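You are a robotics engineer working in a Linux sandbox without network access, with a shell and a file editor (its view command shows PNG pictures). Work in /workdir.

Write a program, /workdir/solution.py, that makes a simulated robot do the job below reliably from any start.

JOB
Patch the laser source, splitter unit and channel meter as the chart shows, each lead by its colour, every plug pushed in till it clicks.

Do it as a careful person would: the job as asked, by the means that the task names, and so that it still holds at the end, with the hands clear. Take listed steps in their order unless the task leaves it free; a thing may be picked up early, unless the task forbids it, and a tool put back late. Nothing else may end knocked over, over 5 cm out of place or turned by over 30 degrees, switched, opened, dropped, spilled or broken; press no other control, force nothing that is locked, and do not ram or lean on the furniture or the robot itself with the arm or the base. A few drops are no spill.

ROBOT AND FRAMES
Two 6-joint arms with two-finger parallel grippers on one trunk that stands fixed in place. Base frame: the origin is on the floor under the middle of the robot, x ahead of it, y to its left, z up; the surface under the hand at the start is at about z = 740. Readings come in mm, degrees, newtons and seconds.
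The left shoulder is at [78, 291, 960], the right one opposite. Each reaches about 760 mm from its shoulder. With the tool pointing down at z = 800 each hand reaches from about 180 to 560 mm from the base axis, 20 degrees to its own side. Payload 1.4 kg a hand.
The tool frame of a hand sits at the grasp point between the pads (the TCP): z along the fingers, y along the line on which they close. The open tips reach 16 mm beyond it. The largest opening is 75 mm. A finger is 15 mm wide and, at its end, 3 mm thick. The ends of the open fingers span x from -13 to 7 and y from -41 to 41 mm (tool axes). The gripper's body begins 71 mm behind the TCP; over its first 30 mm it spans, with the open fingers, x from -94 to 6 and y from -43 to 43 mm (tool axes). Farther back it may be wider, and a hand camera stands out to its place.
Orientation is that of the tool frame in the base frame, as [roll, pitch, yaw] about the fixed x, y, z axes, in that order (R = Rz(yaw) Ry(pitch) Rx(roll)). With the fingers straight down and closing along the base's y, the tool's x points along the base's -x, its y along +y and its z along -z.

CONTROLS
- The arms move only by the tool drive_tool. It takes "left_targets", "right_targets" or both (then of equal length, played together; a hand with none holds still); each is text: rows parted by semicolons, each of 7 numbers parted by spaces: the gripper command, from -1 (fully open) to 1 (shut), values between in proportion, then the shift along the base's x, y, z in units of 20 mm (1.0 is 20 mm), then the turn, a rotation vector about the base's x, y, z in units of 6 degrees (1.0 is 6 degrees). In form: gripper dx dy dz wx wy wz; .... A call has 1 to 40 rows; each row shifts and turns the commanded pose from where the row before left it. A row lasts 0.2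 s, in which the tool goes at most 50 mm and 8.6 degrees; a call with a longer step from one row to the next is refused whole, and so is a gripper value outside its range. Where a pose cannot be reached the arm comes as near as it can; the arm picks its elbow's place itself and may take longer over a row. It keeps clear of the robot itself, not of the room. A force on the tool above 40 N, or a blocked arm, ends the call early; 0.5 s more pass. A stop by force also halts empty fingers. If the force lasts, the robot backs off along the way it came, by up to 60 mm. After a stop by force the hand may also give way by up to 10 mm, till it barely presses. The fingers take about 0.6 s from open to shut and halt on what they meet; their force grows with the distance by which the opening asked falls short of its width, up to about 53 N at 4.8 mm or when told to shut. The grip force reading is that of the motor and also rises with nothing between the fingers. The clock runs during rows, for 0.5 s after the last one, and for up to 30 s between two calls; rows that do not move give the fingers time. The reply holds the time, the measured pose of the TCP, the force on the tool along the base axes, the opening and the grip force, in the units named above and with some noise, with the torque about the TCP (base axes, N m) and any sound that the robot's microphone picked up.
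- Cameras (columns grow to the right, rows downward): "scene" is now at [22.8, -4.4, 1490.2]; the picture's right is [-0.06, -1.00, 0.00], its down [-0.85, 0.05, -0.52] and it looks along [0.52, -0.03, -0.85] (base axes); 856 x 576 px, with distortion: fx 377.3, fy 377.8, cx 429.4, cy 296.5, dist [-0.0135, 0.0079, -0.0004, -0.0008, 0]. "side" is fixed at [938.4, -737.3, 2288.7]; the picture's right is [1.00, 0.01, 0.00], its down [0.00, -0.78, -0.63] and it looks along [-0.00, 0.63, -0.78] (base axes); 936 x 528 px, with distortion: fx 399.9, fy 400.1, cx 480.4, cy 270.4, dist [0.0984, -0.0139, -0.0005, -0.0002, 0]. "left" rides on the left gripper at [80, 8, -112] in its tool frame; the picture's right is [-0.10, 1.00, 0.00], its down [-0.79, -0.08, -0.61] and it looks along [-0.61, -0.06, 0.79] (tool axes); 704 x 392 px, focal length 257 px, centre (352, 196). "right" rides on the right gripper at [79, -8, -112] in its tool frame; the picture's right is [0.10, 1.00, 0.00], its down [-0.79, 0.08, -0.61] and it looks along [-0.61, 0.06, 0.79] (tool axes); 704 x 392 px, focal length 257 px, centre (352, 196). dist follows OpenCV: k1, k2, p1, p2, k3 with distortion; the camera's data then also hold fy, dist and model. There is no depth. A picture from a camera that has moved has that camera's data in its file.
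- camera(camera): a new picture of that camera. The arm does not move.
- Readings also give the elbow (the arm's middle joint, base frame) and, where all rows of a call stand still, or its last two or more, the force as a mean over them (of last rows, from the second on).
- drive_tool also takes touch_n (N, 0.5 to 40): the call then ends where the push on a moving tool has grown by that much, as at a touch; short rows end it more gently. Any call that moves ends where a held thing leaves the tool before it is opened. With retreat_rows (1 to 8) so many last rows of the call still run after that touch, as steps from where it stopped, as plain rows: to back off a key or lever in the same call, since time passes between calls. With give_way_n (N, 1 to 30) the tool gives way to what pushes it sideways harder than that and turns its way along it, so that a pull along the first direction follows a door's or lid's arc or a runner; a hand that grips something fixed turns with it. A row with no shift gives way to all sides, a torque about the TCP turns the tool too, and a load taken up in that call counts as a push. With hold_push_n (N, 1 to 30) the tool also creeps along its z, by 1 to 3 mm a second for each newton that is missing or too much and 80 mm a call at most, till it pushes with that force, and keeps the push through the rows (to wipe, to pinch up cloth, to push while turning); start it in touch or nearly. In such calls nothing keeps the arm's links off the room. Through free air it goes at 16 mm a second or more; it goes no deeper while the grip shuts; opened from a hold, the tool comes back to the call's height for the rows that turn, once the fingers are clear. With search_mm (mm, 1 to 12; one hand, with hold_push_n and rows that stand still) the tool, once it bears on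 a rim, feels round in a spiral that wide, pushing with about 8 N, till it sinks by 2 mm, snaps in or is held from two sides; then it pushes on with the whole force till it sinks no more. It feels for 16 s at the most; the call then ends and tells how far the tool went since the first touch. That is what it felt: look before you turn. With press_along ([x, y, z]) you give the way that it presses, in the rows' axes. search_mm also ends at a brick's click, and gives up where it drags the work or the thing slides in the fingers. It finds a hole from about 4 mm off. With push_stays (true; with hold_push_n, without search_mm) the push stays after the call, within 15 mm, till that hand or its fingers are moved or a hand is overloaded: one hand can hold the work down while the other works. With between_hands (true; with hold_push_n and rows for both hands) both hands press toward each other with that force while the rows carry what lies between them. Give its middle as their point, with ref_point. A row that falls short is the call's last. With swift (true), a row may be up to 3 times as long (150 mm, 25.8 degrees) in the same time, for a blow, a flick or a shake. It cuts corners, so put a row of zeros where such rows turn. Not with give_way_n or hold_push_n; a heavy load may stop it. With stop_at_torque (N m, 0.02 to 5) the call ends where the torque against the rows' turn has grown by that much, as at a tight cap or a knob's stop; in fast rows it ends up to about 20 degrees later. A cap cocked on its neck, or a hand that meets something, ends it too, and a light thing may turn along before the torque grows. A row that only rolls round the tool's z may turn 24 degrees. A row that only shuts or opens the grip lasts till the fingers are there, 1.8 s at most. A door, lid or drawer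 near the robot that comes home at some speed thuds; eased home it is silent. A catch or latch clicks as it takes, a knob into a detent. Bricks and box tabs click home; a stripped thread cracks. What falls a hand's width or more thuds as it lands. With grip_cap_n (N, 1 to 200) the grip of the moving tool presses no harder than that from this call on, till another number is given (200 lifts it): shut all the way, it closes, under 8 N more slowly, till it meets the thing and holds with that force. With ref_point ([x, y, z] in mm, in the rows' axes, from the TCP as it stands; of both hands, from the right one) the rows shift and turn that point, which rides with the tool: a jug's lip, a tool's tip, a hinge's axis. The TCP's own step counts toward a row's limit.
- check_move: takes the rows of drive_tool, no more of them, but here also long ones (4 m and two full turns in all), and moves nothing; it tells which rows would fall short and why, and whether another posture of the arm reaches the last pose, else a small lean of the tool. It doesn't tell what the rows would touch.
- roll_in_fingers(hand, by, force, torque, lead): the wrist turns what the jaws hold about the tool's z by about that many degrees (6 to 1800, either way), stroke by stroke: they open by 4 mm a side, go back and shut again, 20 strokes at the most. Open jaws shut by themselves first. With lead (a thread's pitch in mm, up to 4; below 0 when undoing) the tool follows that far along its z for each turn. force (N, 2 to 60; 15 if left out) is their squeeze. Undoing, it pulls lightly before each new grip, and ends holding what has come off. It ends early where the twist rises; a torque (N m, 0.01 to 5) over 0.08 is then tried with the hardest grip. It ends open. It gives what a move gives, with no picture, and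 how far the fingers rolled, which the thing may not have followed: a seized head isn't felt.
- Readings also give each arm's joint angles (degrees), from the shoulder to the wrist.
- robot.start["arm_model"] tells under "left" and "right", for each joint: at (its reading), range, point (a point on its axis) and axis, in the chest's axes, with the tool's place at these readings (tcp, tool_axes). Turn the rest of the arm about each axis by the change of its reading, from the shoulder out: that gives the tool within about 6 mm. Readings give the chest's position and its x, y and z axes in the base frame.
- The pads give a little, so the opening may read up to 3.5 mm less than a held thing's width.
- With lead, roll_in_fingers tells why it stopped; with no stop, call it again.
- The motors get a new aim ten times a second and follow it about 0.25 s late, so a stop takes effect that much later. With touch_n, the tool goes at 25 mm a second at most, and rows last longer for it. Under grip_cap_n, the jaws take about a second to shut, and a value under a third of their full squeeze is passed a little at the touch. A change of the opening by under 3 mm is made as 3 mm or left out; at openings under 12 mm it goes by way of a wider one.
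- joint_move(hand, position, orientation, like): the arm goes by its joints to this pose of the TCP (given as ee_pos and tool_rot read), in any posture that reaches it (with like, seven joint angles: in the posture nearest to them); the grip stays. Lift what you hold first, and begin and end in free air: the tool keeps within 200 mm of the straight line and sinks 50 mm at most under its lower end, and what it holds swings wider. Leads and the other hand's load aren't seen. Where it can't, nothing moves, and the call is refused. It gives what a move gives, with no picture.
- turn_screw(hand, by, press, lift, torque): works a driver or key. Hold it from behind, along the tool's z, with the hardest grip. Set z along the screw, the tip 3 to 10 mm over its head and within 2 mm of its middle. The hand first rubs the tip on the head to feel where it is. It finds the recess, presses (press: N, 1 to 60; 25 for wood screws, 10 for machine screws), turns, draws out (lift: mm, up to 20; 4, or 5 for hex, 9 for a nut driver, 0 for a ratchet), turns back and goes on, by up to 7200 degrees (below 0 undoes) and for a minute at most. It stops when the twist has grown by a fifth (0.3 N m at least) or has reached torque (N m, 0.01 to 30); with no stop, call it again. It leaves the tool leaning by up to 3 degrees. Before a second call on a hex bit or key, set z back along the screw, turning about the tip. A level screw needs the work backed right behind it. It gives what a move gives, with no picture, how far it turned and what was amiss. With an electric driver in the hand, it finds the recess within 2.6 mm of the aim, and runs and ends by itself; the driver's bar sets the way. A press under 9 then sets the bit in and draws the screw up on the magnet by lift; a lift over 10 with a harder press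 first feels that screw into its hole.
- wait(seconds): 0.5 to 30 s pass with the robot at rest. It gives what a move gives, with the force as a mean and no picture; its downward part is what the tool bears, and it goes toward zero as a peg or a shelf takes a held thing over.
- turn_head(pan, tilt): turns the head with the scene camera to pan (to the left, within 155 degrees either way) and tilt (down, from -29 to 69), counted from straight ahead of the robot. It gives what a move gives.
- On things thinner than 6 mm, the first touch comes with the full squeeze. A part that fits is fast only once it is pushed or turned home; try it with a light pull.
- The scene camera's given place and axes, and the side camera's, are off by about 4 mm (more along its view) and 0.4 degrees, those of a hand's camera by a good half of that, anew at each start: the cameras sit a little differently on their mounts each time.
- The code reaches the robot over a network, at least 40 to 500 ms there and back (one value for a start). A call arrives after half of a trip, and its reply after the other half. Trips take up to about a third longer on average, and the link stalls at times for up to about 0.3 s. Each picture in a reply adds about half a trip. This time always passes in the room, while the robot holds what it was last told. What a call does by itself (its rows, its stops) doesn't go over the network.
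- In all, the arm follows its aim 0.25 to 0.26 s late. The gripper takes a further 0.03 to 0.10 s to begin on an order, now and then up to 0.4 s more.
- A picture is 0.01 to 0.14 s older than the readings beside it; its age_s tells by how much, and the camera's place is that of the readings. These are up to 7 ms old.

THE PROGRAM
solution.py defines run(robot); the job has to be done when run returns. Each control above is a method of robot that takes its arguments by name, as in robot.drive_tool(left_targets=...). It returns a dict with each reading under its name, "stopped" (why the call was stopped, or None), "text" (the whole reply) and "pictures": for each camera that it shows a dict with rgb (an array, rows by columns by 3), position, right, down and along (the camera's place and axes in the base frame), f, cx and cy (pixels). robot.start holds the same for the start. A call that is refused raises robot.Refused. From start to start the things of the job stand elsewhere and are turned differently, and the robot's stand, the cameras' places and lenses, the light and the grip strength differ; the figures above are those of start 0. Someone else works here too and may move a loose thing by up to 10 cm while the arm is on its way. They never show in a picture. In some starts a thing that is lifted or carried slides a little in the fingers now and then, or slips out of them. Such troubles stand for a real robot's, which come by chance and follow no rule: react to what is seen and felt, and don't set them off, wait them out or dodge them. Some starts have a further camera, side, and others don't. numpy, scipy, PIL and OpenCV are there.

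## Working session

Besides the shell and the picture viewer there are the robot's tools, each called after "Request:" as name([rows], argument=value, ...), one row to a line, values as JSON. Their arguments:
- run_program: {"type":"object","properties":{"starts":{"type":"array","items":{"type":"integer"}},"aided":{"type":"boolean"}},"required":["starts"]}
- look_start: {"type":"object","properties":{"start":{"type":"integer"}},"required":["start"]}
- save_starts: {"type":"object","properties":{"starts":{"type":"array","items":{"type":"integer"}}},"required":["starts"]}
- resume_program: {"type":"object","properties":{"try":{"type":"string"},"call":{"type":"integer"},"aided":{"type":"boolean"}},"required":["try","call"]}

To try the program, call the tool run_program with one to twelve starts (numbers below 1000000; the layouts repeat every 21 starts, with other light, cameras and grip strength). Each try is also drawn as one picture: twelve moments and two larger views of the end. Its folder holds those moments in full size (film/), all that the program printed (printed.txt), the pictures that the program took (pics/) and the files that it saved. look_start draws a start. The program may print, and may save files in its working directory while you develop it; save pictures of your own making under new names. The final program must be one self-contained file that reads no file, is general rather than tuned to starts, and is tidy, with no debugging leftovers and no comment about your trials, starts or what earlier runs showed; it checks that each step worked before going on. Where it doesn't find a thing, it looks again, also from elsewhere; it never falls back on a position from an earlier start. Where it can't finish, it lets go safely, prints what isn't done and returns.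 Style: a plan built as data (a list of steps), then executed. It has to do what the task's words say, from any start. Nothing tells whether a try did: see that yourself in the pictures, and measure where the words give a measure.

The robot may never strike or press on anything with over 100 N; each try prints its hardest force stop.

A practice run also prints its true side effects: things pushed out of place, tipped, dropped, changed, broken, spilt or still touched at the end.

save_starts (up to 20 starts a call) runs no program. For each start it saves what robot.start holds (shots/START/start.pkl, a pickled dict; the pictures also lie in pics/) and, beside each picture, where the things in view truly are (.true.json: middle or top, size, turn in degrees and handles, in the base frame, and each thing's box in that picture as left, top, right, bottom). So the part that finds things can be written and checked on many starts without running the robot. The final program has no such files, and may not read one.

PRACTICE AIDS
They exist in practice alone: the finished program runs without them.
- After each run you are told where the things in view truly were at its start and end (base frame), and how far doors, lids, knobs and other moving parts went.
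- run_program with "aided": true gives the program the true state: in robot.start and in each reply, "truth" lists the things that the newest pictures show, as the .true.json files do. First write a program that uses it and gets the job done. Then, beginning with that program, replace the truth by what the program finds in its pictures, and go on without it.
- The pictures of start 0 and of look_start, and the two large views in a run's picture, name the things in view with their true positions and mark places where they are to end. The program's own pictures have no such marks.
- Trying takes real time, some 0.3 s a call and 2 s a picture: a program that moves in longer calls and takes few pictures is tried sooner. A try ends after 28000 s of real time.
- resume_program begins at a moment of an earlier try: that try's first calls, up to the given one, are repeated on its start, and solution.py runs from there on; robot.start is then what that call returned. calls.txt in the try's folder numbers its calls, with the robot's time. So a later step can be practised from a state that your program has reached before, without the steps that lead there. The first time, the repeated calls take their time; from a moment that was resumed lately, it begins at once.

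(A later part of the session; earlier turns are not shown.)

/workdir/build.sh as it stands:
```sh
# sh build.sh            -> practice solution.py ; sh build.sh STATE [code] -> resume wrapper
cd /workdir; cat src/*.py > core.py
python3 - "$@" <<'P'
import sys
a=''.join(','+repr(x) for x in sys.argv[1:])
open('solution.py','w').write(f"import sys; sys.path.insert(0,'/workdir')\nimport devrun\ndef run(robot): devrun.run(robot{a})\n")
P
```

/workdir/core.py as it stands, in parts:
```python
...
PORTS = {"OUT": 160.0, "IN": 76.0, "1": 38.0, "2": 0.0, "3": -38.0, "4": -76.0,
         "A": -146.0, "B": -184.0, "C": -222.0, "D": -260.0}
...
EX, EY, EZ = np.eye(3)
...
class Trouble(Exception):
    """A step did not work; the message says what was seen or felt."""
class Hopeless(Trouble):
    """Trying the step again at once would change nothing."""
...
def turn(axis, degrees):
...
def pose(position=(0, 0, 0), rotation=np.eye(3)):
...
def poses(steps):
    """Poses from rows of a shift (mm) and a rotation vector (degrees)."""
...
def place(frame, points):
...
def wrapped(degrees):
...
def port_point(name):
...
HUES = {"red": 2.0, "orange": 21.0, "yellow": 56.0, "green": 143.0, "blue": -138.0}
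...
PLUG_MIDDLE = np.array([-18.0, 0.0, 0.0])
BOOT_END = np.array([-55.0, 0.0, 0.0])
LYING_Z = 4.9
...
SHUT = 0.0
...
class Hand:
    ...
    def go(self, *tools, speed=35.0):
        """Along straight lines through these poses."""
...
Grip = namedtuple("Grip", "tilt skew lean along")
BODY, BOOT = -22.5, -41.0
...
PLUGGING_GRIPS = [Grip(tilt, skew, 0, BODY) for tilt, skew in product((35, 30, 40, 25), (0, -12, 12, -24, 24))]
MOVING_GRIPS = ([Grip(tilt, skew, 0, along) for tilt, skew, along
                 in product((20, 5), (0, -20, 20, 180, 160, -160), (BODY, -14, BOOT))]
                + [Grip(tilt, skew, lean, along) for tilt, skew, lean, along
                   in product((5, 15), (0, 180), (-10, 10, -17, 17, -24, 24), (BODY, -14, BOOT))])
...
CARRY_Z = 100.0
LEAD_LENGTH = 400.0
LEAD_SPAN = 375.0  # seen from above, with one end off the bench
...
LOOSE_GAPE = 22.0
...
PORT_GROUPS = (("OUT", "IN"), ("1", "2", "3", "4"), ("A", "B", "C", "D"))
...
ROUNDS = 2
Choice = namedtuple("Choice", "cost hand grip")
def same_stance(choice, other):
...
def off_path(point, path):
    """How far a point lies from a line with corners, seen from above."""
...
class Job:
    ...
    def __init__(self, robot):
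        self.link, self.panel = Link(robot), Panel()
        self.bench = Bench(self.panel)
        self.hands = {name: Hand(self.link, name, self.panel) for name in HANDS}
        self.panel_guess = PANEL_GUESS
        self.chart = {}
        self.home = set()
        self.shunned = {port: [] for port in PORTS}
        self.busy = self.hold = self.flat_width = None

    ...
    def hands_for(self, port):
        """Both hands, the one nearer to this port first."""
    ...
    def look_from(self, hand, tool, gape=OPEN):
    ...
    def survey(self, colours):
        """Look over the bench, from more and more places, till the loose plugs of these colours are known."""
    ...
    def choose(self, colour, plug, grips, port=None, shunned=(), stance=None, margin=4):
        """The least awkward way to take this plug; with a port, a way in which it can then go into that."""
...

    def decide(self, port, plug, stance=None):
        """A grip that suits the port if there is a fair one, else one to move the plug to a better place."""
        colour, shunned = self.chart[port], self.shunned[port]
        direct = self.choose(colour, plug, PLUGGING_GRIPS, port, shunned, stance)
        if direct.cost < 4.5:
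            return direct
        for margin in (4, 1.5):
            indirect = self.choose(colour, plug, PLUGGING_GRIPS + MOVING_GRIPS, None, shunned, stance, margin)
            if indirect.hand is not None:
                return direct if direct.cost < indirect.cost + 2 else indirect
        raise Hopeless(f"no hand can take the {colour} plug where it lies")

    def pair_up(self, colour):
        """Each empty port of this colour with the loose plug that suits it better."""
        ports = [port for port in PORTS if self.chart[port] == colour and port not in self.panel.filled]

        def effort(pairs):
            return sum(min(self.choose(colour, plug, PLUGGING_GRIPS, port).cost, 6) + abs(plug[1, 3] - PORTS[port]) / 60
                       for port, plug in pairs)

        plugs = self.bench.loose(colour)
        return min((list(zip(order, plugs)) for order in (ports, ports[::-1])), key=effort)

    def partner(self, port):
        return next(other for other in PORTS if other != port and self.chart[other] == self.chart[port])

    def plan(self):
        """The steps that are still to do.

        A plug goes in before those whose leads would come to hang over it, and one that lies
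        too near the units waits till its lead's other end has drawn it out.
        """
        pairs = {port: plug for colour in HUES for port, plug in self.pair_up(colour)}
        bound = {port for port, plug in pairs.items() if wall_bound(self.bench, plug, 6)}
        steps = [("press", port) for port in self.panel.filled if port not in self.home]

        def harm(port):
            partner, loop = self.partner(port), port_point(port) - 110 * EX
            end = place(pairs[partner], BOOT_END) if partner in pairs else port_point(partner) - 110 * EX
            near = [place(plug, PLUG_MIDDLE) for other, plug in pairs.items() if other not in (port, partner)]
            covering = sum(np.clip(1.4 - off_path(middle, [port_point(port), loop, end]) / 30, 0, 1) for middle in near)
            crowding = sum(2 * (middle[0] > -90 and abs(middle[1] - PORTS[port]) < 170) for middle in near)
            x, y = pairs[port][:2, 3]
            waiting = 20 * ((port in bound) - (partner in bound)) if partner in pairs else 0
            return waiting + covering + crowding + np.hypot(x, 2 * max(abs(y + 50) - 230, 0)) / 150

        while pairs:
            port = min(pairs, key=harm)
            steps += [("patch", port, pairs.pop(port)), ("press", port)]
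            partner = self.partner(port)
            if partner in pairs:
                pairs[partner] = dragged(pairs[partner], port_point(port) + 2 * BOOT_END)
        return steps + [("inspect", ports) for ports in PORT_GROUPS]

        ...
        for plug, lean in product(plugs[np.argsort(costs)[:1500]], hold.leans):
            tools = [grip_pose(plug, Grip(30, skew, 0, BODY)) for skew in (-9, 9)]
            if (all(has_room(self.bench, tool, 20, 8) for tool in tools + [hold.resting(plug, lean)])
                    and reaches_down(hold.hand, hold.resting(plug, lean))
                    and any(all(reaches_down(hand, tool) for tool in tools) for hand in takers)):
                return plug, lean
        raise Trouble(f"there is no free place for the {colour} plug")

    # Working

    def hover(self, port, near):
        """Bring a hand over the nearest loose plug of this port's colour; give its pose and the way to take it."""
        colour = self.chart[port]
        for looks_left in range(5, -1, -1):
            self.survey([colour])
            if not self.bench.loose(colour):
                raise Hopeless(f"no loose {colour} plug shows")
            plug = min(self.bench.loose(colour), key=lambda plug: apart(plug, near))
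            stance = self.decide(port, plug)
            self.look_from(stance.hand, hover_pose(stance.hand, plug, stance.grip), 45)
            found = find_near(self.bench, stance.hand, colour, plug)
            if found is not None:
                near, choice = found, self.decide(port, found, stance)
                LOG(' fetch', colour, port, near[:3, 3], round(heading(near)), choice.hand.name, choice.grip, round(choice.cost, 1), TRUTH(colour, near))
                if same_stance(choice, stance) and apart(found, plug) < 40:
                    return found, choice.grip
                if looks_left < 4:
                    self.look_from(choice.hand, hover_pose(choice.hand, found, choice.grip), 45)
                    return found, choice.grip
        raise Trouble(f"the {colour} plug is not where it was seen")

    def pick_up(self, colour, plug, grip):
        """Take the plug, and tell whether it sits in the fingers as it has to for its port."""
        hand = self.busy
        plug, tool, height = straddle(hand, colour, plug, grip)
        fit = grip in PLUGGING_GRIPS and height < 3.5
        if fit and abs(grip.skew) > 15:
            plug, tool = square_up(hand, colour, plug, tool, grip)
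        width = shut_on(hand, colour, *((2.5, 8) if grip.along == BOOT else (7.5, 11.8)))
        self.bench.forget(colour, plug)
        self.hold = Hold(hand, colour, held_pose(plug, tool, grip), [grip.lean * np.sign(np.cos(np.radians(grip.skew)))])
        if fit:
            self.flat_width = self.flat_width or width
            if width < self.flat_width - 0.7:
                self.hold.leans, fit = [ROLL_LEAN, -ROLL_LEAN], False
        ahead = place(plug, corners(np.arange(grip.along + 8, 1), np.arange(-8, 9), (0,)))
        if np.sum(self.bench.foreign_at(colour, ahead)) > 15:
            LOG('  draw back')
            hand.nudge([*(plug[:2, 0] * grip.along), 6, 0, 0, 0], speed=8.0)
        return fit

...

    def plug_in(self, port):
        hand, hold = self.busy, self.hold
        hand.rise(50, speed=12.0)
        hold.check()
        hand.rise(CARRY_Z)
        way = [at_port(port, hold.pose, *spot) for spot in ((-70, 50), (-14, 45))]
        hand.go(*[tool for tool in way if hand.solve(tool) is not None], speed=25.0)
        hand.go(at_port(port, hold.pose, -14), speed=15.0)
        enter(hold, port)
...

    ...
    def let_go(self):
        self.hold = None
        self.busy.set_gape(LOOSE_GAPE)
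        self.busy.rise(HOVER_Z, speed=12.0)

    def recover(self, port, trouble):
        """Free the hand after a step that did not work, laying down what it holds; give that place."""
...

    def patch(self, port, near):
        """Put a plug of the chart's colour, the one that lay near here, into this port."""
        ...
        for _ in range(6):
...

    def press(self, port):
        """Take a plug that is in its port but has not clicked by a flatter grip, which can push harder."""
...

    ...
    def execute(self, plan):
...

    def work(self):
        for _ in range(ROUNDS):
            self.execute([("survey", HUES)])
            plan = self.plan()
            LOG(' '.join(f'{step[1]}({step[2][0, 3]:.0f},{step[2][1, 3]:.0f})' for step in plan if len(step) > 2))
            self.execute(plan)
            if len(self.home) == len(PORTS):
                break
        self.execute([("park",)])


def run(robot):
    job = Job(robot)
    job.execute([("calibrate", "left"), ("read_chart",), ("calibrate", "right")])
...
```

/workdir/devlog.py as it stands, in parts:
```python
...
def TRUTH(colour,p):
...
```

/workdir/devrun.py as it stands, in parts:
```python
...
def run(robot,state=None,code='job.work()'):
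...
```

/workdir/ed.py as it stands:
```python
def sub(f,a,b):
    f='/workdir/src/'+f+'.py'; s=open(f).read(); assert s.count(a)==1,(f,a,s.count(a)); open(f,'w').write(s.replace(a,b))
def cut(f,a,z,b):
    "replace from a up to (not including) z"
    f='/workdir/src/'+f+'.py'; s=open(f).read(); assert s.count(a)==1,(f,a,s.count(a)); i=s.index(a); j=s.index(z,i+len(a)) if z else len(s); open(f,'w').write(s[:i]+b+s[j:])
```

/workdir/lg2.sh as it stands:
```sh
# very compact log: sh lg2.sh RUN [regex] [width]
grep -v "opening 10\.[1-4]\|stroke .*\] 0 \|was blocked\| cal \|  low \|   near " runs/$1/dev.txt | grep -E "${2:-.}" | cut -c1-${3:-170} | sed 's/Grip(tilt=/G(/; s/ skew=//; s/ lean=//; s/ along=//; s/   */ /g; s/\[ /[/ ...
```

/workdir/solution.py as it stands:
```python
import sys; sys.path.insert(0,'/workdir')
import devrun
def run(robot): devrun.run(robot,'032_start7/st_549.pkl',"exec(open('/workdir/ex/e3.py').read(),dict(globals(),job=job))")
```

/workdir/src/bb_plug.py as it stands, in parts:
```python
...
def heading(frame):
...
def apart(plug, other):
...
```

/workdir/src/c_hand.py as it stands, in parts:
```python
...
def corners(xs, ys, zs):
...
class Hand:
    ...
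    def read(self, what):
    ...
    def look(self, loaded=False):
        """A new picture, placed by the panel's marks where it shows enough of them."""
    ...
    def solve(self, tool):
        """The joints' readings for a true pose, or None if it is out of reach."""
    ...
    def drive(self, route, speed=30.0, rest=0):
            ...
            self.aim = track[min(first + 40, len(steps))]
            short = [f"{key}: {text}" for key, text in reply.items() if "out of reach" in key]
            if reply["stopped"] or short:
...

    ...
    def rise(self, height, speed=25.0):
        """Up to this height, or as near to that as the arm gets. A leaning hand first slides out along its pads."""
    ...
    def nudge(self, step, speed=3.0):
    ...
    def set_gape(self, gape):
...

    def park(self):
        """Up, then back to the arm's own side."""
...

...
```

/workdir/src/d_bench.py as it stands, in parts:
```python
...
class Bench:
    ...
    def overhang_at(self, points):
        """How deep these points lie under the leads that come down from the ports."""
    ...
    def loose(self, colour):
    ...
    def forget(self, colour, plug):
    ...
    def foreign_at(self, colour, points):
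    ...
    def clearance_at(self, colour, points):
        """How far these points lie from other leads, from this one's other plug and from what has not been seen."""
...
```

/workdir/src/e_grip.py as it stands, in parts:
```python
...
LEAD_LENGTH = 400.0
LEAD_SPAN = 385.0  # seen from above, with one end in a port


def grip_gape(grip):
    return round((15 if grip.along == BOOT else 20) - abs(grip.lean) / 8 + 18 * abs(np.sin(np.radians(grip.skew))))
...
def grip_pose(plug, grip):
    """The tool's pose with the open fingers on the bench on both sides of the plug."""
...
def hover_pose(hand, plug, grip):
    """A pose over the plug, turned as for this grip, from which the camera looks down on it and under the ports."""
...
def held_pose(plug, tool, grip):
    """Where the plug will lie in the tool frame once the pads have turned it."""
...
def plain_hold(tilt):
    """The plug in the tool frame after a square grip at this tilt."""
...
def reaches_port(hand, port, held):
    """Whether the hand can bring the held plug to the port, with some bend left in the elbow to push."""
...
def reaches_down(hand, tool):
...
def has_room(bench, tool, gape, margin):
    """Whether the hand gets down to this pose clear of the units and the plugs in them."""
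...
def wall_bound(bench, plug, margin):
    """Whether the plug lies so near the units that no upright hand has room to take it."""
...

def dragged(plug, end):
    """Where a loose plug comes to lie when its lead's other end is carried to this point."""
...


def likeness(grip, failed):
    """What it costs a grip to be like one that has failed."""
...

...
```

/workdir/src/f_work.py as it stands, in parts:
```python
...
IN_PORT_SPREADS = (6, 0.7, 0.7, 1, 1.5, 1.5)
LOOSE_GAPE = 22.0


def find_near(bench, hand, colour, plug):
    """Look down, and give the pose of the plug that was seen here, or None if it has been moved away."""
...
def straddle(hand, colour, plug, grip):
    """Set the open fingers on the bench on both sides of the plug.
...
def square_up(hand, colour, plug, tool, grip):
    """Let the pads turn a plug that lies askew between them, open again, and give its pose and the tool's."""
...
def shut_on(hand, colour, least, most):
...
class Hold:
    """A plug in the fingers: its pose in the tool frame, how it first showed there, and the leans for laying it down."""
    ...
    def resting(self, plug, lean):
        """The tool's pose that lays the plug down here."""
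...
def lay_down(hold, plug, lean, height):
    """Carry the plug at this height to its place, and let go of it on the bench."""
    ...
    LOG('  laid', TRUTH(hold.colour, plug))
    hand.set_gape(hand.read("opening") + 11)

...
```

```bash
cd /workdir && python3 - <<'E'
from ed import *
sub('c_hand','''    def park(self):''','''    def release(self):
        if self.gape == SHUT:
            self.set_gape(self.read("opening") + 11)

    def park(self):''')
sub('f_work','''    hand.set_gape(hand.read("opening") + 11)''','''    hand.release()''')
cut('e_grip','def dragged','def likeness','''def dragged(plug, end, span=LEAD_SPAN):
    """Where a loose plug comes to lie when its lead's other end is carried to this point."""
    boot = place(plug, BOOT_END)
    way = (boot - end) * [1, 1, 0]
    excess = np.linalg.norm(way) - span
    if excess <= 0:
        return plug
    swing = wrapped(np.degrees(np.arctan2(way[1], way[0])) - heading(plug)) * (1 - np.exp(-excess / 50))
    return pose(boot - way * excess / np.linalg.norm(way), turn("z", heading(plug) + swing)) @ pose(-BOOT_END)


''')
sub('e_grip',"LEAD_SPAN = 385.0  # seen from above, with one end in a port\n","LEAD_SPAN = 385.0  # seen from above, with one end in a port\nTOW_Z = 150.0\nTOW_SPAN = 360.0\n")
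sub('g_job','''        self.busy = self.hold = self.flat_width = None''','''        self.bad_places = {port: [] for port in PORTS}
        self.on_side = set()
        self.busy = self.hold = None''')
cut('g_job','    def decide','    def pair_up','''    def decide(self, port, plug, stance=None):
        """A grip to plug in or roll over if there is a fair one, else one to move the plug to a better place."""
        colour, shunned = self.chart[port], self.shunned[port]
        if port in self.on_side:
            direct = self.choose(colour, plug, ROLLING_GRIPS, None, shunned, stance)
            direct = direct._replace(cost=direct.cost - 5)
        else:
            direct = self.choose(colour, plug, PLUGGING_GRIPS, port, shunned, stance)
        if direct.cost < 4.5:
            return direct
        for margin in (4, 1.5):
            indirect = self.choose(colour, plug, PLUGGING_GRIPS + MOVING_GRIPS, None, shunned, stance, margin)
            if indirect.hand is not None:
                return direct if direct.cost < indirect.cost + 2 else indirect
        return None

    def lookout(self, port, plug):
        """A way to stand over a plug that no hand can take, for a closer look."""
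        for skew, hand in product((0, 180), self.hands_for(port)):
            if hover_pose(hand, plug, Grip(20, skew, 0, BODY)) is not None:
                return Choice(np.inf, hand, Grip(20, skew, 0, BODY))
        raise Hopeless(f"no hand reaches the {self.chart[port]} plug")

''')
cut('g_job','    def plan(self)','    # Working','''    def pairs(self):
        return {port: plug for colour in HUES for port, plug in self.pair_up(colour)}

    def plan_clearing(self):
        """The steps that bring plugs away from the units' fronts, the nearest to them first."""
        bound = [(port, plug) for port, plug in self.pairs().items() if wall_bound(self.bench, plug, 6)]
        return [("clear", *pair) for pair in sorted(bound, key=lambda pair: -pair[1][0, 3])]

    def plan_patching(self):
        """The steps that are still to do. A plug goes in before those whose leads would come to hang over it."""
        pairs = self.pairs()
        steps = [("press", port) for port in self.panel.filled if port not in self.home]

        def harm(port):
            partner, loop = self.partner(port), port_point(port) - 110 * EX
            end = place(pairs[partner], BOOT_END) if partner in pairs else port_point(partner) - 110 * EX
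            near = [place(plug, PLUG_MIDDLE) for other, plug in pairs.items() if other not in (port, partner)]
            covering = sum(np.clip(1.4 - off_path(middle, [port_point(port), loop, end]) / 30, 0, 1) for middle in near)
            crowding = sum(2 * (middle[0] > -90 and abs(middle[1] - PORTS[port]) < 170) for middle in near)
            trapping = partner in pairs and wall_bound(self.bench, self.left_by(port, pairs[partner]), 6)
            x, y = pairs[port][:2, 3]
            return covering + crowding + 8 * trapping + np.hypot(x, 2 * max(abs(y + 50) - 230, 0)) / 150

        while pairs:
            port = min(pairs, key=harm)
            steps += [("patch", port, pairs.pop(port)), ("press", port)]
            partner = self.partner(port)
            if partner in pairs:
                pairs[partner] = self.left_by(port, pairs[partner])
        return steps + [("inspect", ports) for ports in PORT_GROUPS]

    @staticmethod
    def left_by(port, plug):
        """Where a plug lies once its lead's other end has gone into this port."""
        return dragged(plug, port_point(port) + BOOT_END - 20 * EX)

    def free_spot(self, port, near):
        """A bare place near here for the held plug, from which it can be taken straight to its port, and the hand's lean."""
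        hold, colour = self.hold, self.hold.colour
        grid = np.array([(x, y, LYING_Z, 0, 0, heading(near) + yaw) for x, y, yaw in product(
            range(-204, -43, 10), range(-460, 350, 14), (0, -20, 20, -45, 45, -75, 75))])
        plugs = poses(grid) @ pose(-PLUG_MIDDLE)
        along = (plugs @ np.array([(x, 0, 0, 1) for x in (-3, -22, -40, -60, -90)]).T)[:, :3].swapaxes(1, 2)
        clutter = (np.maximum([10, 20, 10, 5, 0] - self.bench.clearance_at(colour, along), 0).sum(1)
                   + self.bench.overhang_at(along) @ [0.2, 0.5, 0.3, 0.3, 0.3])
        again = sum(np.maximum(35 - np.linalg.norm(along[:, 1] - place(old, PLUG_MIDDLE), axis=1), 0)
                    for old in self.bad_places[port])
        shift = along[:, 3, :2] - place(near, BOOT_END)[:2]
        anchors = [port_point(name) + BOOT_END for name, other in self.panel.filled.items() if other == colour]
        ends = anchors + [place(plug, BOOT_END) for plug in self.bench.loose(colour)] + [place(near, BOOT_END)]
        stretch = np.maximum(np.linalg.norm(along[:, 3] - ends[0], axis=1) - LEAD_LENGTH + 30 * len(anchors), 0)
        costs = (clutter / 3 + again / 12 + np.linalg.norm(shift, axis=1) / 80 + np.maximum(-shift @ near[:2, 0], 0) / 60
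                 + np.abs(wrapped(grid[:, 5] - heading(near))) / 45 + stretch / (1 if anchors else 20))
        takers = [hand for hand in self.hands.values() if reaches_port(hand, port, plain_hold(30))]
        for lean in hold.leans:
            for plug in plugs[np.argsort(costs)[:1500 if lean == hold.leans[-1] else 400]]:
                tools = [grip_pose(plug, Grip(30, skew, 0, BODY)) for skew in (-9, 9)]
                if (all(has_room(self.bench, tool, 20, 8) for tool in tools + [hold.resting(plug, lean)])
                        and reaches_down(hold.hand, hold.resting(plug, lean))
                        and any(all(reaches_down(hand, tool) for tool in tools) for hand in takers)):
                    return plug, lean
        raise Trouble(f"there is no free place for the {colour} plug")

''')
cut('g_job','    def hover(self','    def plug_in','''    def hover(self, port, near):
        """Bring a hand over the nearest loose plug of this port's colour; give its pose and the grip for it, if any."""
        colour = self.chart[port]
        for looks_left in range(5, -1, -1):
            self.survey([colour])
            if not self.bench.loose(colour):
                raise Hopeless(f"no loose {colour} plug shows")
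            plug = min(self.bench.loose(colour), key=lambda plug: apart(plug, near))
            stance = self.decide(port, plug) or self.lookout(port, plug)
            self.look_from(stance.hand, hover_pose(stance.hand, plug, stance.grip), 45)
            found = find_near(self.bench, stance.hand, colour, plug)
            if found is not None:
                near, choice = found, self.decide(port, found, stance)
                LOG(' fetch', colour, port, near[:3, 3], round(heading(near)), *((choice.hand.name, choice.grip, round(choice.cost, 1)) if choice else ()), TRUTH(colour, near))
                if choice is None:
                    return found, None
                if same_stance(choice, stance) and apart(found, plug) < 40:
                    return found, choice.grip
                if looks_left < 4:
                    self.look_from(choice.hand, hover_pose(choice.hand, found, choice.grip), 45)
                    return found, choice.grip
        raise Trouble(f"the {colour} plug is not where it was seen")

    def pick_up(self, port, plug, grip):
        """Take the plug, and tell whether it sits in the fingers as it has to for its port."""
        hand, colour = self.busy, self.chart[port]
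        self.shunned[port].append(grip)
        plug, tool, height = straddle(hand, colour, plug, grip)
        square = grip in PLUGGING_GRIPS and height < 3.5
        if square and abs(grip.skew) > 15:
            plug, tool = square_up(hand, colour, plug, tool, grip)
        width = shut_on(hand, colour, *((2.5, 8) if grip.along == BOOT else (7.5, 11.8 + abs(grip.lean) / 8)))
        self.shunned[port].clear()
        if grip.along != BOOT and not grip.lean:
            known, on_side = port in self.on_side, width < FLAT_WIDTHS[0]
            self.on_side = self.on_side - {port} | ({port} if on_side else set())
            if on_side and not known:
                raise Trouble(f"the {colour} plug lies on its narrow side")
        lean = grip.lean * np.sign(np.cos(np.radians(grip.skew)))
        rolls = [lean - np.sign(lean) * ROLL] if port in self.on_side and grip in ROLLING_GRIPS else []
        self.hold = Hold(hand, colour, held_pose(plug, tool, grip), rolls + [lean])
        self.bench.forget(colour, plug)
        if not rolls:
            self.bad_places[port].append(plug)
        ahead = place(plug, corners(np.arange(grip.along + 8, 1), np.arange(-8, 9), (0,)))
        if np.sum(self.bench.foreign_at(colour, ahead)) > 15 and not grip.lean:
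            LOG('  draw back')
            hand.nudge([*(plug[:2, 0] * grip.along), 6, 0, 0, 0], speed=8.0)
        return square and FLAT_WIDTHS[0] < width < FLAT_WIDTHS[1]

    def tow(self, port, trapped):
        """Draw a plug that no hand can take away from the units, by its lead's other end; give its new place."""
        colour, partner = self.chart[port], self.partner(port)
        others = [plug for plug in self.bench.loose(colour) if apart(plug, trapped) > 30]
        other, grip = self.hover(partner, others[0]) if others else (None, None)
        if grip is None:
            raise Hopeless(f"no hand can take the {colour} plug where it lies")
        self.pick_up(partner, other, grip)
        self.bad_places[partner].clear()
        hand, boot, tool = self.busy, place(trapped, BOOT_END) * [1, 1, 0], self.busy.tool()
        start = place(tool @ self.hold.pose, BOOT_END)
        side = np.sign(start[1] - boot[1])
        first = np.degrees(np.arctan2(boot[0] - start[0], abs(start[1] - boot[1])))
        for last in (50, 44, 38, 32, 26, 20):
            arc = [(angle, TOW_SPAN - 15) for angle in np.linspace(first, last, 4)]
            arc.append((last, TOW_SPAN + max(boot[0] + 38, 25) / np.sin(np.radians(last))))
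            ends = [boot + turn("z", side * (90 + angle)) @ [span, 0, TOW_Z] for angle, span in arc]
            tools = [pose(end - start) @ tool for end in ends]
            if all(hand.solve(tool) is not None for tool in tools):
                hand.rise(60, speed=12.0)
                hand.go(*tools, speed=18.0)
                towed = dragged(trapped, ends[-1], TOW_SPAN)
                LOG('  tow', last, ends[-1], trapped[:3, 3], '->', towed[:3, 3], heading(towed))
                self.bench.sighted[colour] = [towed]
                hand.go(tools[-2], tools[1], speed=25.0)
                self.put_down(partner, pose(place(towed, BOOT_END) - place(trapped, BOOT_END)) @ other)
                return towed
        raise Trouble(f"the {hand.name} hand has no room to tow the {colour} lead")

    def put_down(self, port, near=None):
        """Lay the held plug at a better place, and give that."""
        hand, hold = self.busy, self.hold
        here = hand.tool() @ hold.pose
        spot, lean = self.free_spot(port, here if near is None else near)
        close = apart(spot, here) < 90
        LOG('  move to', spot[:3, 3], heading(spot), lean)
        hand.rise(35 if close else CARRY_Z, speed=12.0)
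        lay_down(hold, spot, lean, max(hand.tool()[2, 3] - hold.resting(spot, lean)[2, 3], 25) if close else 55)
        if lean != hold.leans[-1]:
            self.on_side.discard(port)
        self.bench.sighted[hold.colour].insert(0, spot)
        self.hold = None
        hand.rise(70, speed=15.0)
        return spot

''')
sub('g_job',"        self.busy.set_gape(LOOSE_GAPE)\n","        self.busy.release()\n")
cut('g_job','    def patch(self','    def press(self','''    def clear(self, port, near):
        """Move the plug that lay near here away from the units."""
        self.patch(port, near, only_clear=True)

    def patch(self, port, near, only_clear=False):
        """Put a plug of the chart's colour, the one that lay near here, into this port."""
        for _ in range(8):
            if port in self.panel.filled:
                return
            try:
                near, grip = self.hover(port, near)
                if only_clear and not wall_bound(self.bench, near, 6):
                    return
                if grip is None:
                    near = self.tow(port, near)
                elif self.pick_up(port, near, grip) and not only_clear and reaches_port(self.busy, port, self.hold.pose):
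                    self.plug_in(port)
                else:
                    near = self.put_down(port)
            except Hopeless:
                raise
            except Trouble as trouble:
                spot = self.recover(port, trouble)
                near = near if spot is None else spot

''')
cut('g_job','    def work(self','def run(robot)','''    def work(self):
        for _ in range(ROUNDS):
            for make_plan in (self.plan_clearing, self.plan_patching):
                self.execute([("survey", HUES)])
                plan = make_plan()
                LOG('plan', ' '.join(f'{step[1]}({step[2][0, 3]:.0f},{step[2][1, 3]:.0f})' for step in plan if len(step) > 2))
                self.execute(plan)
            if len(self.home) == len(PORTS):
                break
        self.execute([("park",)])


''')
sub('f_work',"LOOSE_GAPE = 22.0\n","LOOSE_GAPE = 22.0\nFLAT_WIDTHS = (9.6, 10.8)  # as the opening reads across a plug's wide way\n")
sub('c_hand','''            short = [f"{key}: {text}" for key, text in reply.items() if "out of reach" in key]''','''            short = [key for key in reply if "out of reach" in key]
            LOG('   drive', [reply[key] for key in short]) if short else None''')
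E
cat >> devrun.py <<'E'
_load=load
def load(name,robot=None):
    job=_load(name,robot)
    for k,v in dict(bad_places={p:[] for p in PORTS},on_side=set()).items():
        if not hasattr(job,k): setattr(job,k,v)
    return job
E
sh build.sh; cat t_plan.py; cat > t_wall.py <<'E'
from off import *
import devrun,time
core.LOG=core.TRUTH=lambda *a:None
job=devrun.load('runs/032_start7/st_45.pkl')
for y,h,port in ((-190,-85,'D'),(112,86,'2'),(140,90,'2')):
  for x in (-35,-28,-22,-17,-12,-8,-4,0,4):
    plug=pose((x,y,4.9),turn('z',h)); job.bench.map[:]=0; t=time.time(); c=job.decide(port,plug); print(x,y,h,wall_bound(job.bench,plug,6),c and (c.hand.name,c.grip,round(c.cost,1)),round(time.time()-t,2))
job=devrun.load('runs/032_start7/st_45.pkl'); t=time.time()
print([(s[1],s[2][:2,3]) for s in job.plan_clearing()],time.time()-t); print([s[1] for s in job.plan_patching() if s[0]=='patch'],time.time()-t)
E
python3 t_wall.py
```

```text
import sys,time; from devrun import *
core.LOG=print; core.TRUTH=lambda *a:''
np.set_printoptions(precision=1,suppress=True)
job=load('runs/'+sys.argv[1]); t=time.time()
plan=job.plan(); print(' '.join(f'{step[1]}({step[2][0, 3]:.0f},{step[2][1, 3]:.0f})' for step in plan if len(step) > 2),time.time()-t)
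for c in HUES: print(c,[(p[:2,3].round(),wall_bound(job.bench,p,6)) for p in job.bench.loose(c)])
-35 -190 -85 False ('right', Grip(tilt=35, skew=12, lean=0, along=-22.5), np.float64(1.4)) 0.14
-28 -190 -85 True ('right', Grip(tilt=40, skew=24, lean=0, along=-22.5), np.float64(2.7)) 0.05
-22 -190 -85 True ('right', Grip(tilt=3, skew=0, lean=17, along=-22.5), np.float64(4.1)) 0.14
-17 -190 -85 True ('right', Grip(tilt=3, skew=0, lean=17, along=-22.5), np.float64(4.1)) 0.14
-12 -190 -85 True ('right', Grip(tilt=3, skew=0, lean=24, along=-41.0), np.float64(6.8)) 0.13
-8 -190 -85 True ('right', Grip(tilt=3, skew=0, lean=24, along=-41.0), np.float64(6.8)) 0.12
-4 -190 -85 True ('right', Grip(tilt=3, skew=0, lean=31, along=-41.0), np.float64(7.5)) 0.24
0 -190 -85 True None 0.17
4 -190 -85 True None 0.17
-35 112 86 False ('left', Grip(tilt=30, skew=0, lean=0, along=-22.5), np.float64(0.3)) 0.08
-28 112 86 True ('left', Grip(tilt=3, skew=0, lean=-10, along=-22.5), np.float64(3.1)) 0.13
-22 112 86 True ('left', Grip(tilt=3, skew=0, lean=-10, along=-22.5), np.float64(3.1)) 0.13
-17 112 86 True ('left', Grip(tilt=3, skew=0, lean=-17, along=-22.5), np.float64(3.8)) 0.12
-12 112 86 True ('left', Grip(tilt=3, skew=0, lean=-24, along=-41.0), np.float64(6.5)) 0.11
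-8 112 86 True ('left', Grip(tilt=3, skew=0, lean=-31, along=-41.0), np.float64(7.2)) 0.11
-4 112 86 True ('left', Grip(tilt=3, skew=0, lean=-17, along=-14), np.float64(4.8)) 0.18
0 112 86 True None 0.17
4 112 86 True None 0.17
-35 140 90 False ('left', Grip(tilt=25, skew=0, lean=0, along=-22.5), np.float64(0.6)) 0.06
-28 140 90 True ('left', Grip(tilt=35, skew=-24, lean=0, along=-22.5), np.float64(2.1)) 0.04
-22 140 90 True ('left', Grip(tilt=3, skew=0, lean=-17, along=-22.5), np.float64(3.8)) 0.12
-17 140 90 True ('left', Grip(tilt=3, skew=0, lean=-17, along=-22.5), np.float64(3.8)) 0.13
-12 140 90 True ('left', Grip(tilt=3, skew=0, lean=-17, along=-22.5), np.float64(3.8)) 0.12
-8 140 90 True ('left', Grip(tilt=3, skew=0, lean=-17, along=-22.5), np.float64(3.8)) 0.12
-4 140 90 True ('left', Grip(tilt=3, skew=0, lean=-17, along=-22.5), np.float64(3.8)) 0.12
0 140 90 True ('left', Grip(tilt=3, skew=0, lean=-24, along=-41.0), np.float64(6.5)) 0.11
4 140 90 True ('left', Grip(tilt=3, skew=0, lean=-31, along=-41.0), np.float64(7.2)) 0.18
[('2', array([  6.84, 112.4 ])), ('D', array([ -25.18, -190.18]))] 1.473085641860962
['2', 'OUT', 'IN', '1', 'D', '4', '3', 'A', 'C', 'B'] 2.9542877674102783
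```

```bash
cd /workdir && sh build.sh 032_start7/st_549.pkl "p=job.busy.tool()@job.hold.pose; job.let_go(); job.bench.sighted['green']=[pose((-45,-127,4.9),turn('z',-54))]; job.execute([('patch','D',p)])"
```

```text
(no output)
```

Request:
resume_program(try="032_start7", call=549, aided=true)

```text
start 7: the program ran to its end; ended at 934 s after 177 calls; force stops 0; side effects: none; picture: runs/036_start7/film.png
truly, at the start (base frame, mm): red test lead middle [283.0, 41.0, 742.0]; red test plug middle [286.0, 269.0, 745.0], turned -1.0 degrees; red test plug middle [280.0, -188.0, 745.0], turned 179.0 degrees; yellow test lead middle [404.0, 95.0, 743.0]; yellow test plug middle [456.0, 316.0, 745.0], turned -11.0 degrees; yellow test plug middle [348.0, -126.0, 745.0], turned 169.0 degrees; blue test lead middle [352.0, 144.0, 743.0]; blue test plug middle [311.0, 368.0, 745.0], turned 11.0 degrees; blue test plug middle [395.0, -79.0, 745.0], turned -172.0 degrees; green test lead middle [434.0, 133.0, 742.0]; green test plug middle [389.0, 357.0, 745.0], turned 11.0 degrees; green test plug middle [476.0, -91.0, 745.0], turned -171.0 degrees; orange test lead middle [496.0, -67.0, 742.0]; orange test plug middle [511.0, 161.0, 745.0], turned -4.0 degrees; orange test plug middle [481.0, -295.0, 745.0], turned 176.0 degrees; splice deck middle [360.0, -690.0, 746.0], turned -93.0 degrees
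truly, at the end (base frame, mm): red test lead middle [283.0, 41.0, 742.0]; red test plug middle [286.0, 269.0, 745.0], turned -1.0 degrees; red test plug middle [280.0, -188.0, 745.0], turned 179.0 degrees; yellow test lead middle [412.0, 129.0, 762.0]; yellow test plug middle [488.0, 235.0, 782.0], turned -90.0 degrees; yellow test plug middle [488.0, 151.0, 782.0], turned -90.0 degrees; blue test lead middle [368.0, 143.0, 745.0]; blue test plug middle [311.0, 365.0, 745.0], turned 13.0 degrees; blue test plug middle [397.0, -83.0, 746.0], turned -177.0 degrees; green test lead middle [416.0, 4.0, 749.0]; green test plug middle [488.0, 37.0, 782.0], turned -90.0 degrees; green test plug middle [459.0, -178.0, 746.0], turned -3.0 degrees; orange test lead middle [381.0, -19.0, 760.0]; orange test plug middle [488.0, 75.0, 782.0], turned 90.0 degrees; orange test plug middle [488.0, -70.0, 781.0], turned -91.0 degrees
port D: the green plug lies on its narrow side
port D: the fingers do not come down beside the green plug
```

```bash
cd /workdir && sh lg2.sh 036_start7 . 170
```

```text
[554 p 1 727] fetch green D [-45.07 -126.53 4.37] -53 right G(35,0,0,-22.5) 0.1 T(444 -29 746 y-143 t90 z740-751)
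[562 p 3 735] touch share 0.76 miss [-4.16 0.31 0.5] [-41.67 -131.64 3.44] True T(444 -29 746 y-143 t90 z740-751)
[569 p 4 742] touch share 0.99 miss [-0.08 1.1 0.57] [-41.27 -131.15 3.21] True T(444 -29 746 y-143 t90 z740-751)
[570 p 4 745] opening 9.0
[570 p 4 745] TROUBLE D the green plug lies on its narrow side
[575 p 5 752] fetch green D [-44.81 -126.21 4.28] -53 right G(3,0,24,-41.0) 1.5 T(444 -29 746 y-143 t90 z740-751)
[587 p 7 763] touch share 0.73 miss [-1.9 0.91 -0.57] [-42.98 -127.06 3.16] True T(444 -29 746 y-143 t90 z740-751)
[588 p 7 765] opening 5.0
[588 p 7 765] move to [-38.97 -119.91 4.9] -33.39 24.0
[593 p 7 773] laid T(444 -30 753 y168 t91 z747-759)
[598 p 8 780] fetch green D [-36.38 -124.98 4.27] -40 right G(3,0,24,-41.0) 1.5 T(448 -32 746 y162 t90 z740-751)
[610 p 10 791] touch share 0.68 miss [-1.33 2.23 4.63] [-36.73 -125.56 4.44] True T(448 -32 746 y162 t90 z740-751)
[610 p 10 791] TROUBLE D the fingers do not come down beside the green plug
[614 p 11 798] fetch green D [-36.88 -125.53 4.29] -41 right G(35,-12,0,-22.5) 1.1 T(448 -32 746 y162 t90 z740-751)
[622 p 13 806] touch share 0.74 miss [-3.18 -0.56 -0.03] [-34.47 -128.47 4.1] True T(448 -32 746 y162 t90 z740-751)
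[623 p 13 808] opening 9.0
[623 p 13 808] move to [-33.13 -250.34 4.9] -52.84 0.0
[629 p 13 818] laid T(455 -151 746 y-114 t90 z740-751)
[634 p 14 824] fetch green D [-34.96 -251.44 4.32] -58 right G(3,0,24,-41.0) 1.5 T(456 -153 746 y32 t89 z740-752)
[646 p 16 836] touch share 0.83 miss [0.32 0.34 -0.74] [-33.4 -252.11 3.07] True T(456 -153 746 y32 t89 z740-752)
[647 p 16 838] opening 4.8
[647 p 16 838] move to [-34.52 -265.3 4.9] -58.22 24.0
[652 p 16 845] laid T(459 -166 746 y114 t90 z740-752)
[657 p 17 852] fetch green D [-32.59 -264.99 4.25] -62 right G(3,0,24,-41.0) 1.5 T(460 -165 746 y90 t90 z740-751)
[671 p 19 865] touch share 0.82 miss [-1.8 0.3 -1.04] [-30.84 -265.74 2.83] True T(460 -165 746 y89 t90 z740-751)
[672 p 19 867] opening 4.8
[672 p 19 867] move to [-35.95 -280.1 4.9] -63.42 24.0
[677 p 19 875] laid T(458 -178 746 y125 t90 z740-751)
[682 p 20 881] fetch green D [-36.67 -277.68 4.24] -68 right G(3,0,24,-41.0) 1.5 T(459 -177 746 y88 t90 z740-751)
[693 p 22 892] touch share 0.67 miss [-1.1 0.59 -1.15] [-34.18 -279.46 2.62] True T(459 -177 746 y90 t90 z740-751)
[694 p 22 894] opening 4.9
[694 p 22 894] move to [-37.36 -280.73 4.9] -68.35 24.0
[700 p 22 902] laid T(458 -177 746 y154 t92 z739-752)
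[705 p 23 909] fetch green D [-37.33 -278.61 4.3] -70 right G(3,0,24,-41.0) 1.5 T(459 -177 746 y87 t90 z740-751)
[718 p 25 921] touch share 0.73 miss [-0.6 -1.47 -0.26] [-38.12 -278.38 4.91] True T(459 -177 746 y87 t90 z740-751)
[719 p 25 923] opening 4.7
[719 p 25 923] move to [-37.68 -280.85 4.9] -69.43 24.0
[724 p 25 931] laid T(459 -178 746 y161 t91 z740-752)
[726 p 25 934] home 5 missing ['1', '4', 'B', 'C', 'D'] cpu 14.26
```

```bash
cd /workdir && cat > t_roll.py <<'E'
from off import *
import devrun,time
core.LOG=core.TRUTH=lambda *a:None
job=devrun.load('runs/'+sys.argv[1])
for x in (-90,-150):
 for y in (250,120,-50,-180,-320):
  s=f'{x},{y}: '
  for h in (-90,-65,-40,-15,15,40,65,90):
    plug=pose((x,y,4.9),turn('z',h)); r=[]
    for hand in job.hands.values():
        ok=[l for l in range(-52,53,7) if reaches_down(hand,grip_pose(plug,Grip(3,0,l,BOOT)))]
        if ok and ok[-1]-ok[0]>=63: r.append(f'{hand.name[0]}{ok[0]}:{ok[-1]}')
    s+=f'{h}[{" ".join(r)}] '
  print(s)
E
python3 t_roll.py 032_start7/st_45.pkl; python3 t_roll.py 032_start10/$(ls runs/032_start10 | grep "st_4.\.pkl")
```

```text
-90,250: -90[l-24:39] -65[l-24:46] -40[l-31:46] -15[l-45:46] 15[l-52:46] 40[l-52:32] 65[l-52:25] 90[l-38:25] 
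-90,120: -90[l-24:46] -65[l-24:46] -40[l-38:46] -15[l-52:46] 15[l-52:32] 40[l-52:25] 65[l-45:18] 90[] 
-90,-50: -90[] -65[l-24:46] -40[l-45:46] -15[l-52:25] 15[l-52:11] 40[l-52:11 r-31:39] 65[l-52:11 r-52:11] 90[] 
-90,-180: -90[] -65[] -40[] -15[r-17:46] 15[r-38:46] 40[r-52:39] 65[r-52:18] 90[r-52:11] 
-90,-320: -90[r-17:46] -65[r-17:46] -40[r-24:46] -15[r-31:46] 15[r-52:46] 40[r-52:32] 65[r-52:18] 90[r-45:18] 
-150,250: -90[l-31:32] -65[l-31:32] -40[l-38:46] -15[l-45:46] 15[l-45:46] 40[l-38:39] 65[l-38:32] 90[l-31:32] 
-150,120: -90[l-31:39] -65[l-31:46] -40[l-45:46] -15[l-52:46] 15[l-45:39] 40[l-38:32] 65[] 90[] 
-150,-50: -90[l-24:46] -65[l-31:46] -40[l-52:46] -15[l-52:32] 15[l-45:18 r-17:46] 40[r-38:46] 65[r-45:25] 90[] 
-150,-180: -90[] -65[l-17:46] -40[l-52:11] -15[r-24:46] 15[r-38:46] 40[r-52:46] 65[r-45:32] 90[r-45:18] 
-150,-320: -90[r-24:39] -65[] -40[r-31:46] -15[r-38:46] 15[r-52:46] 40[r-52:39] 65[r-45:25] 90[] 
-90,250: -90[] -65[l-31:32] -40[l-38:39] -15[l-45:46] 15[l-52:46] 40[l-45:39] 65[l-45:32] 90[] 
-90,120: -90[l-24:39] -65[l-31:46] -40[l-45:39] -15[l-52:46] 15[l-52:39] 40[l-45:32] 65[] 90[] 
-90,-50: -90[l-24:46] -65[l-31:46] -40[l-52:46] -15[l-52:32] 15[l-52:18 r-17:46] 40[l-45:18 r-38:46] 65[r-45:25] 90[] 
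-90,-180: -90[] -65[r-17:46] -40[l-52:11 r-17:46] -15[r-24:46] 15[r-38:46] 40[r-45:46] 65[r-45:32] 90[r-45:18] 
-90,-320: -90[r-24:39] -65[r-24:39] -40[r-31:46] -15[r-38:46] 15[r-52:46] 40[r-45:39] 65[r-45:25] 90[r-38:25] 
-150,250: -90[] -65[l-38:25] -40[] -15[] 15[] 40[] 65[l-24:39] 90[] 
-150,120: -90[l-31:32] -65[l-38:25] -40[] -15[] 15[] 40[] 65[] 90[] 
-150,-50: -90[l-31:32] -65[l-45:25] -40[] -15[] 15[] 40[] 65[r-31:39] 90[r-38:25] 
-150,-180: -90[] -65[l-38:25] -40[] -15[] 15[] 40[] 65[r-31:39] 90[r-38:32] 
-150,-320: -90[] -65[] -40[] -15[] 15[] 40[] 65[r-31:39] 90[] 
```

```bash
cd /workdir && ls && wc -l src/*.py
```

```text
__pycache__
build.sh
core.py
dev.py
devlog.py
devrun.py
devtail.txt
ed.py
errfit.py
ex
exp_common.py
final.sh
lab.py
lg.sh
lg2.sh
lg3.sh
meas.py
mont.py
off.py
org_raw.pkl
ortho.py
pics
runs
sfm.py
sfm2.py
shots
solution.py
src
src_bak1
start0
t_ba.py
t_bent.py
t_cal.py
t_depth.py
t_dims.py
t_ext.py
t_f2.py
t_fing.py
t_hand.py
t_hold.py
t_hue.py
t_ih.py
t_lay.py
t_lean.py
t_org.py
t_plan.py
t_pnp.py
t_pnp2.py
t_pnp3.py
t_reach.py
t_reach2.py
t_reach3.py
t_replay.py
t_roll.py
t_side.py
t_top.py
t_v.py
t_wall.py
t_z.py
v
  211 src/a_geometry.py
  273 src/b_panel.py
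  189 src/bb_plug.py
  254 src/c_hand.py
  166 src/d_bench.py
  146 src/e_grip.py
  235 src/f_work.py
  450 src/g_job.py
 1924 total
```

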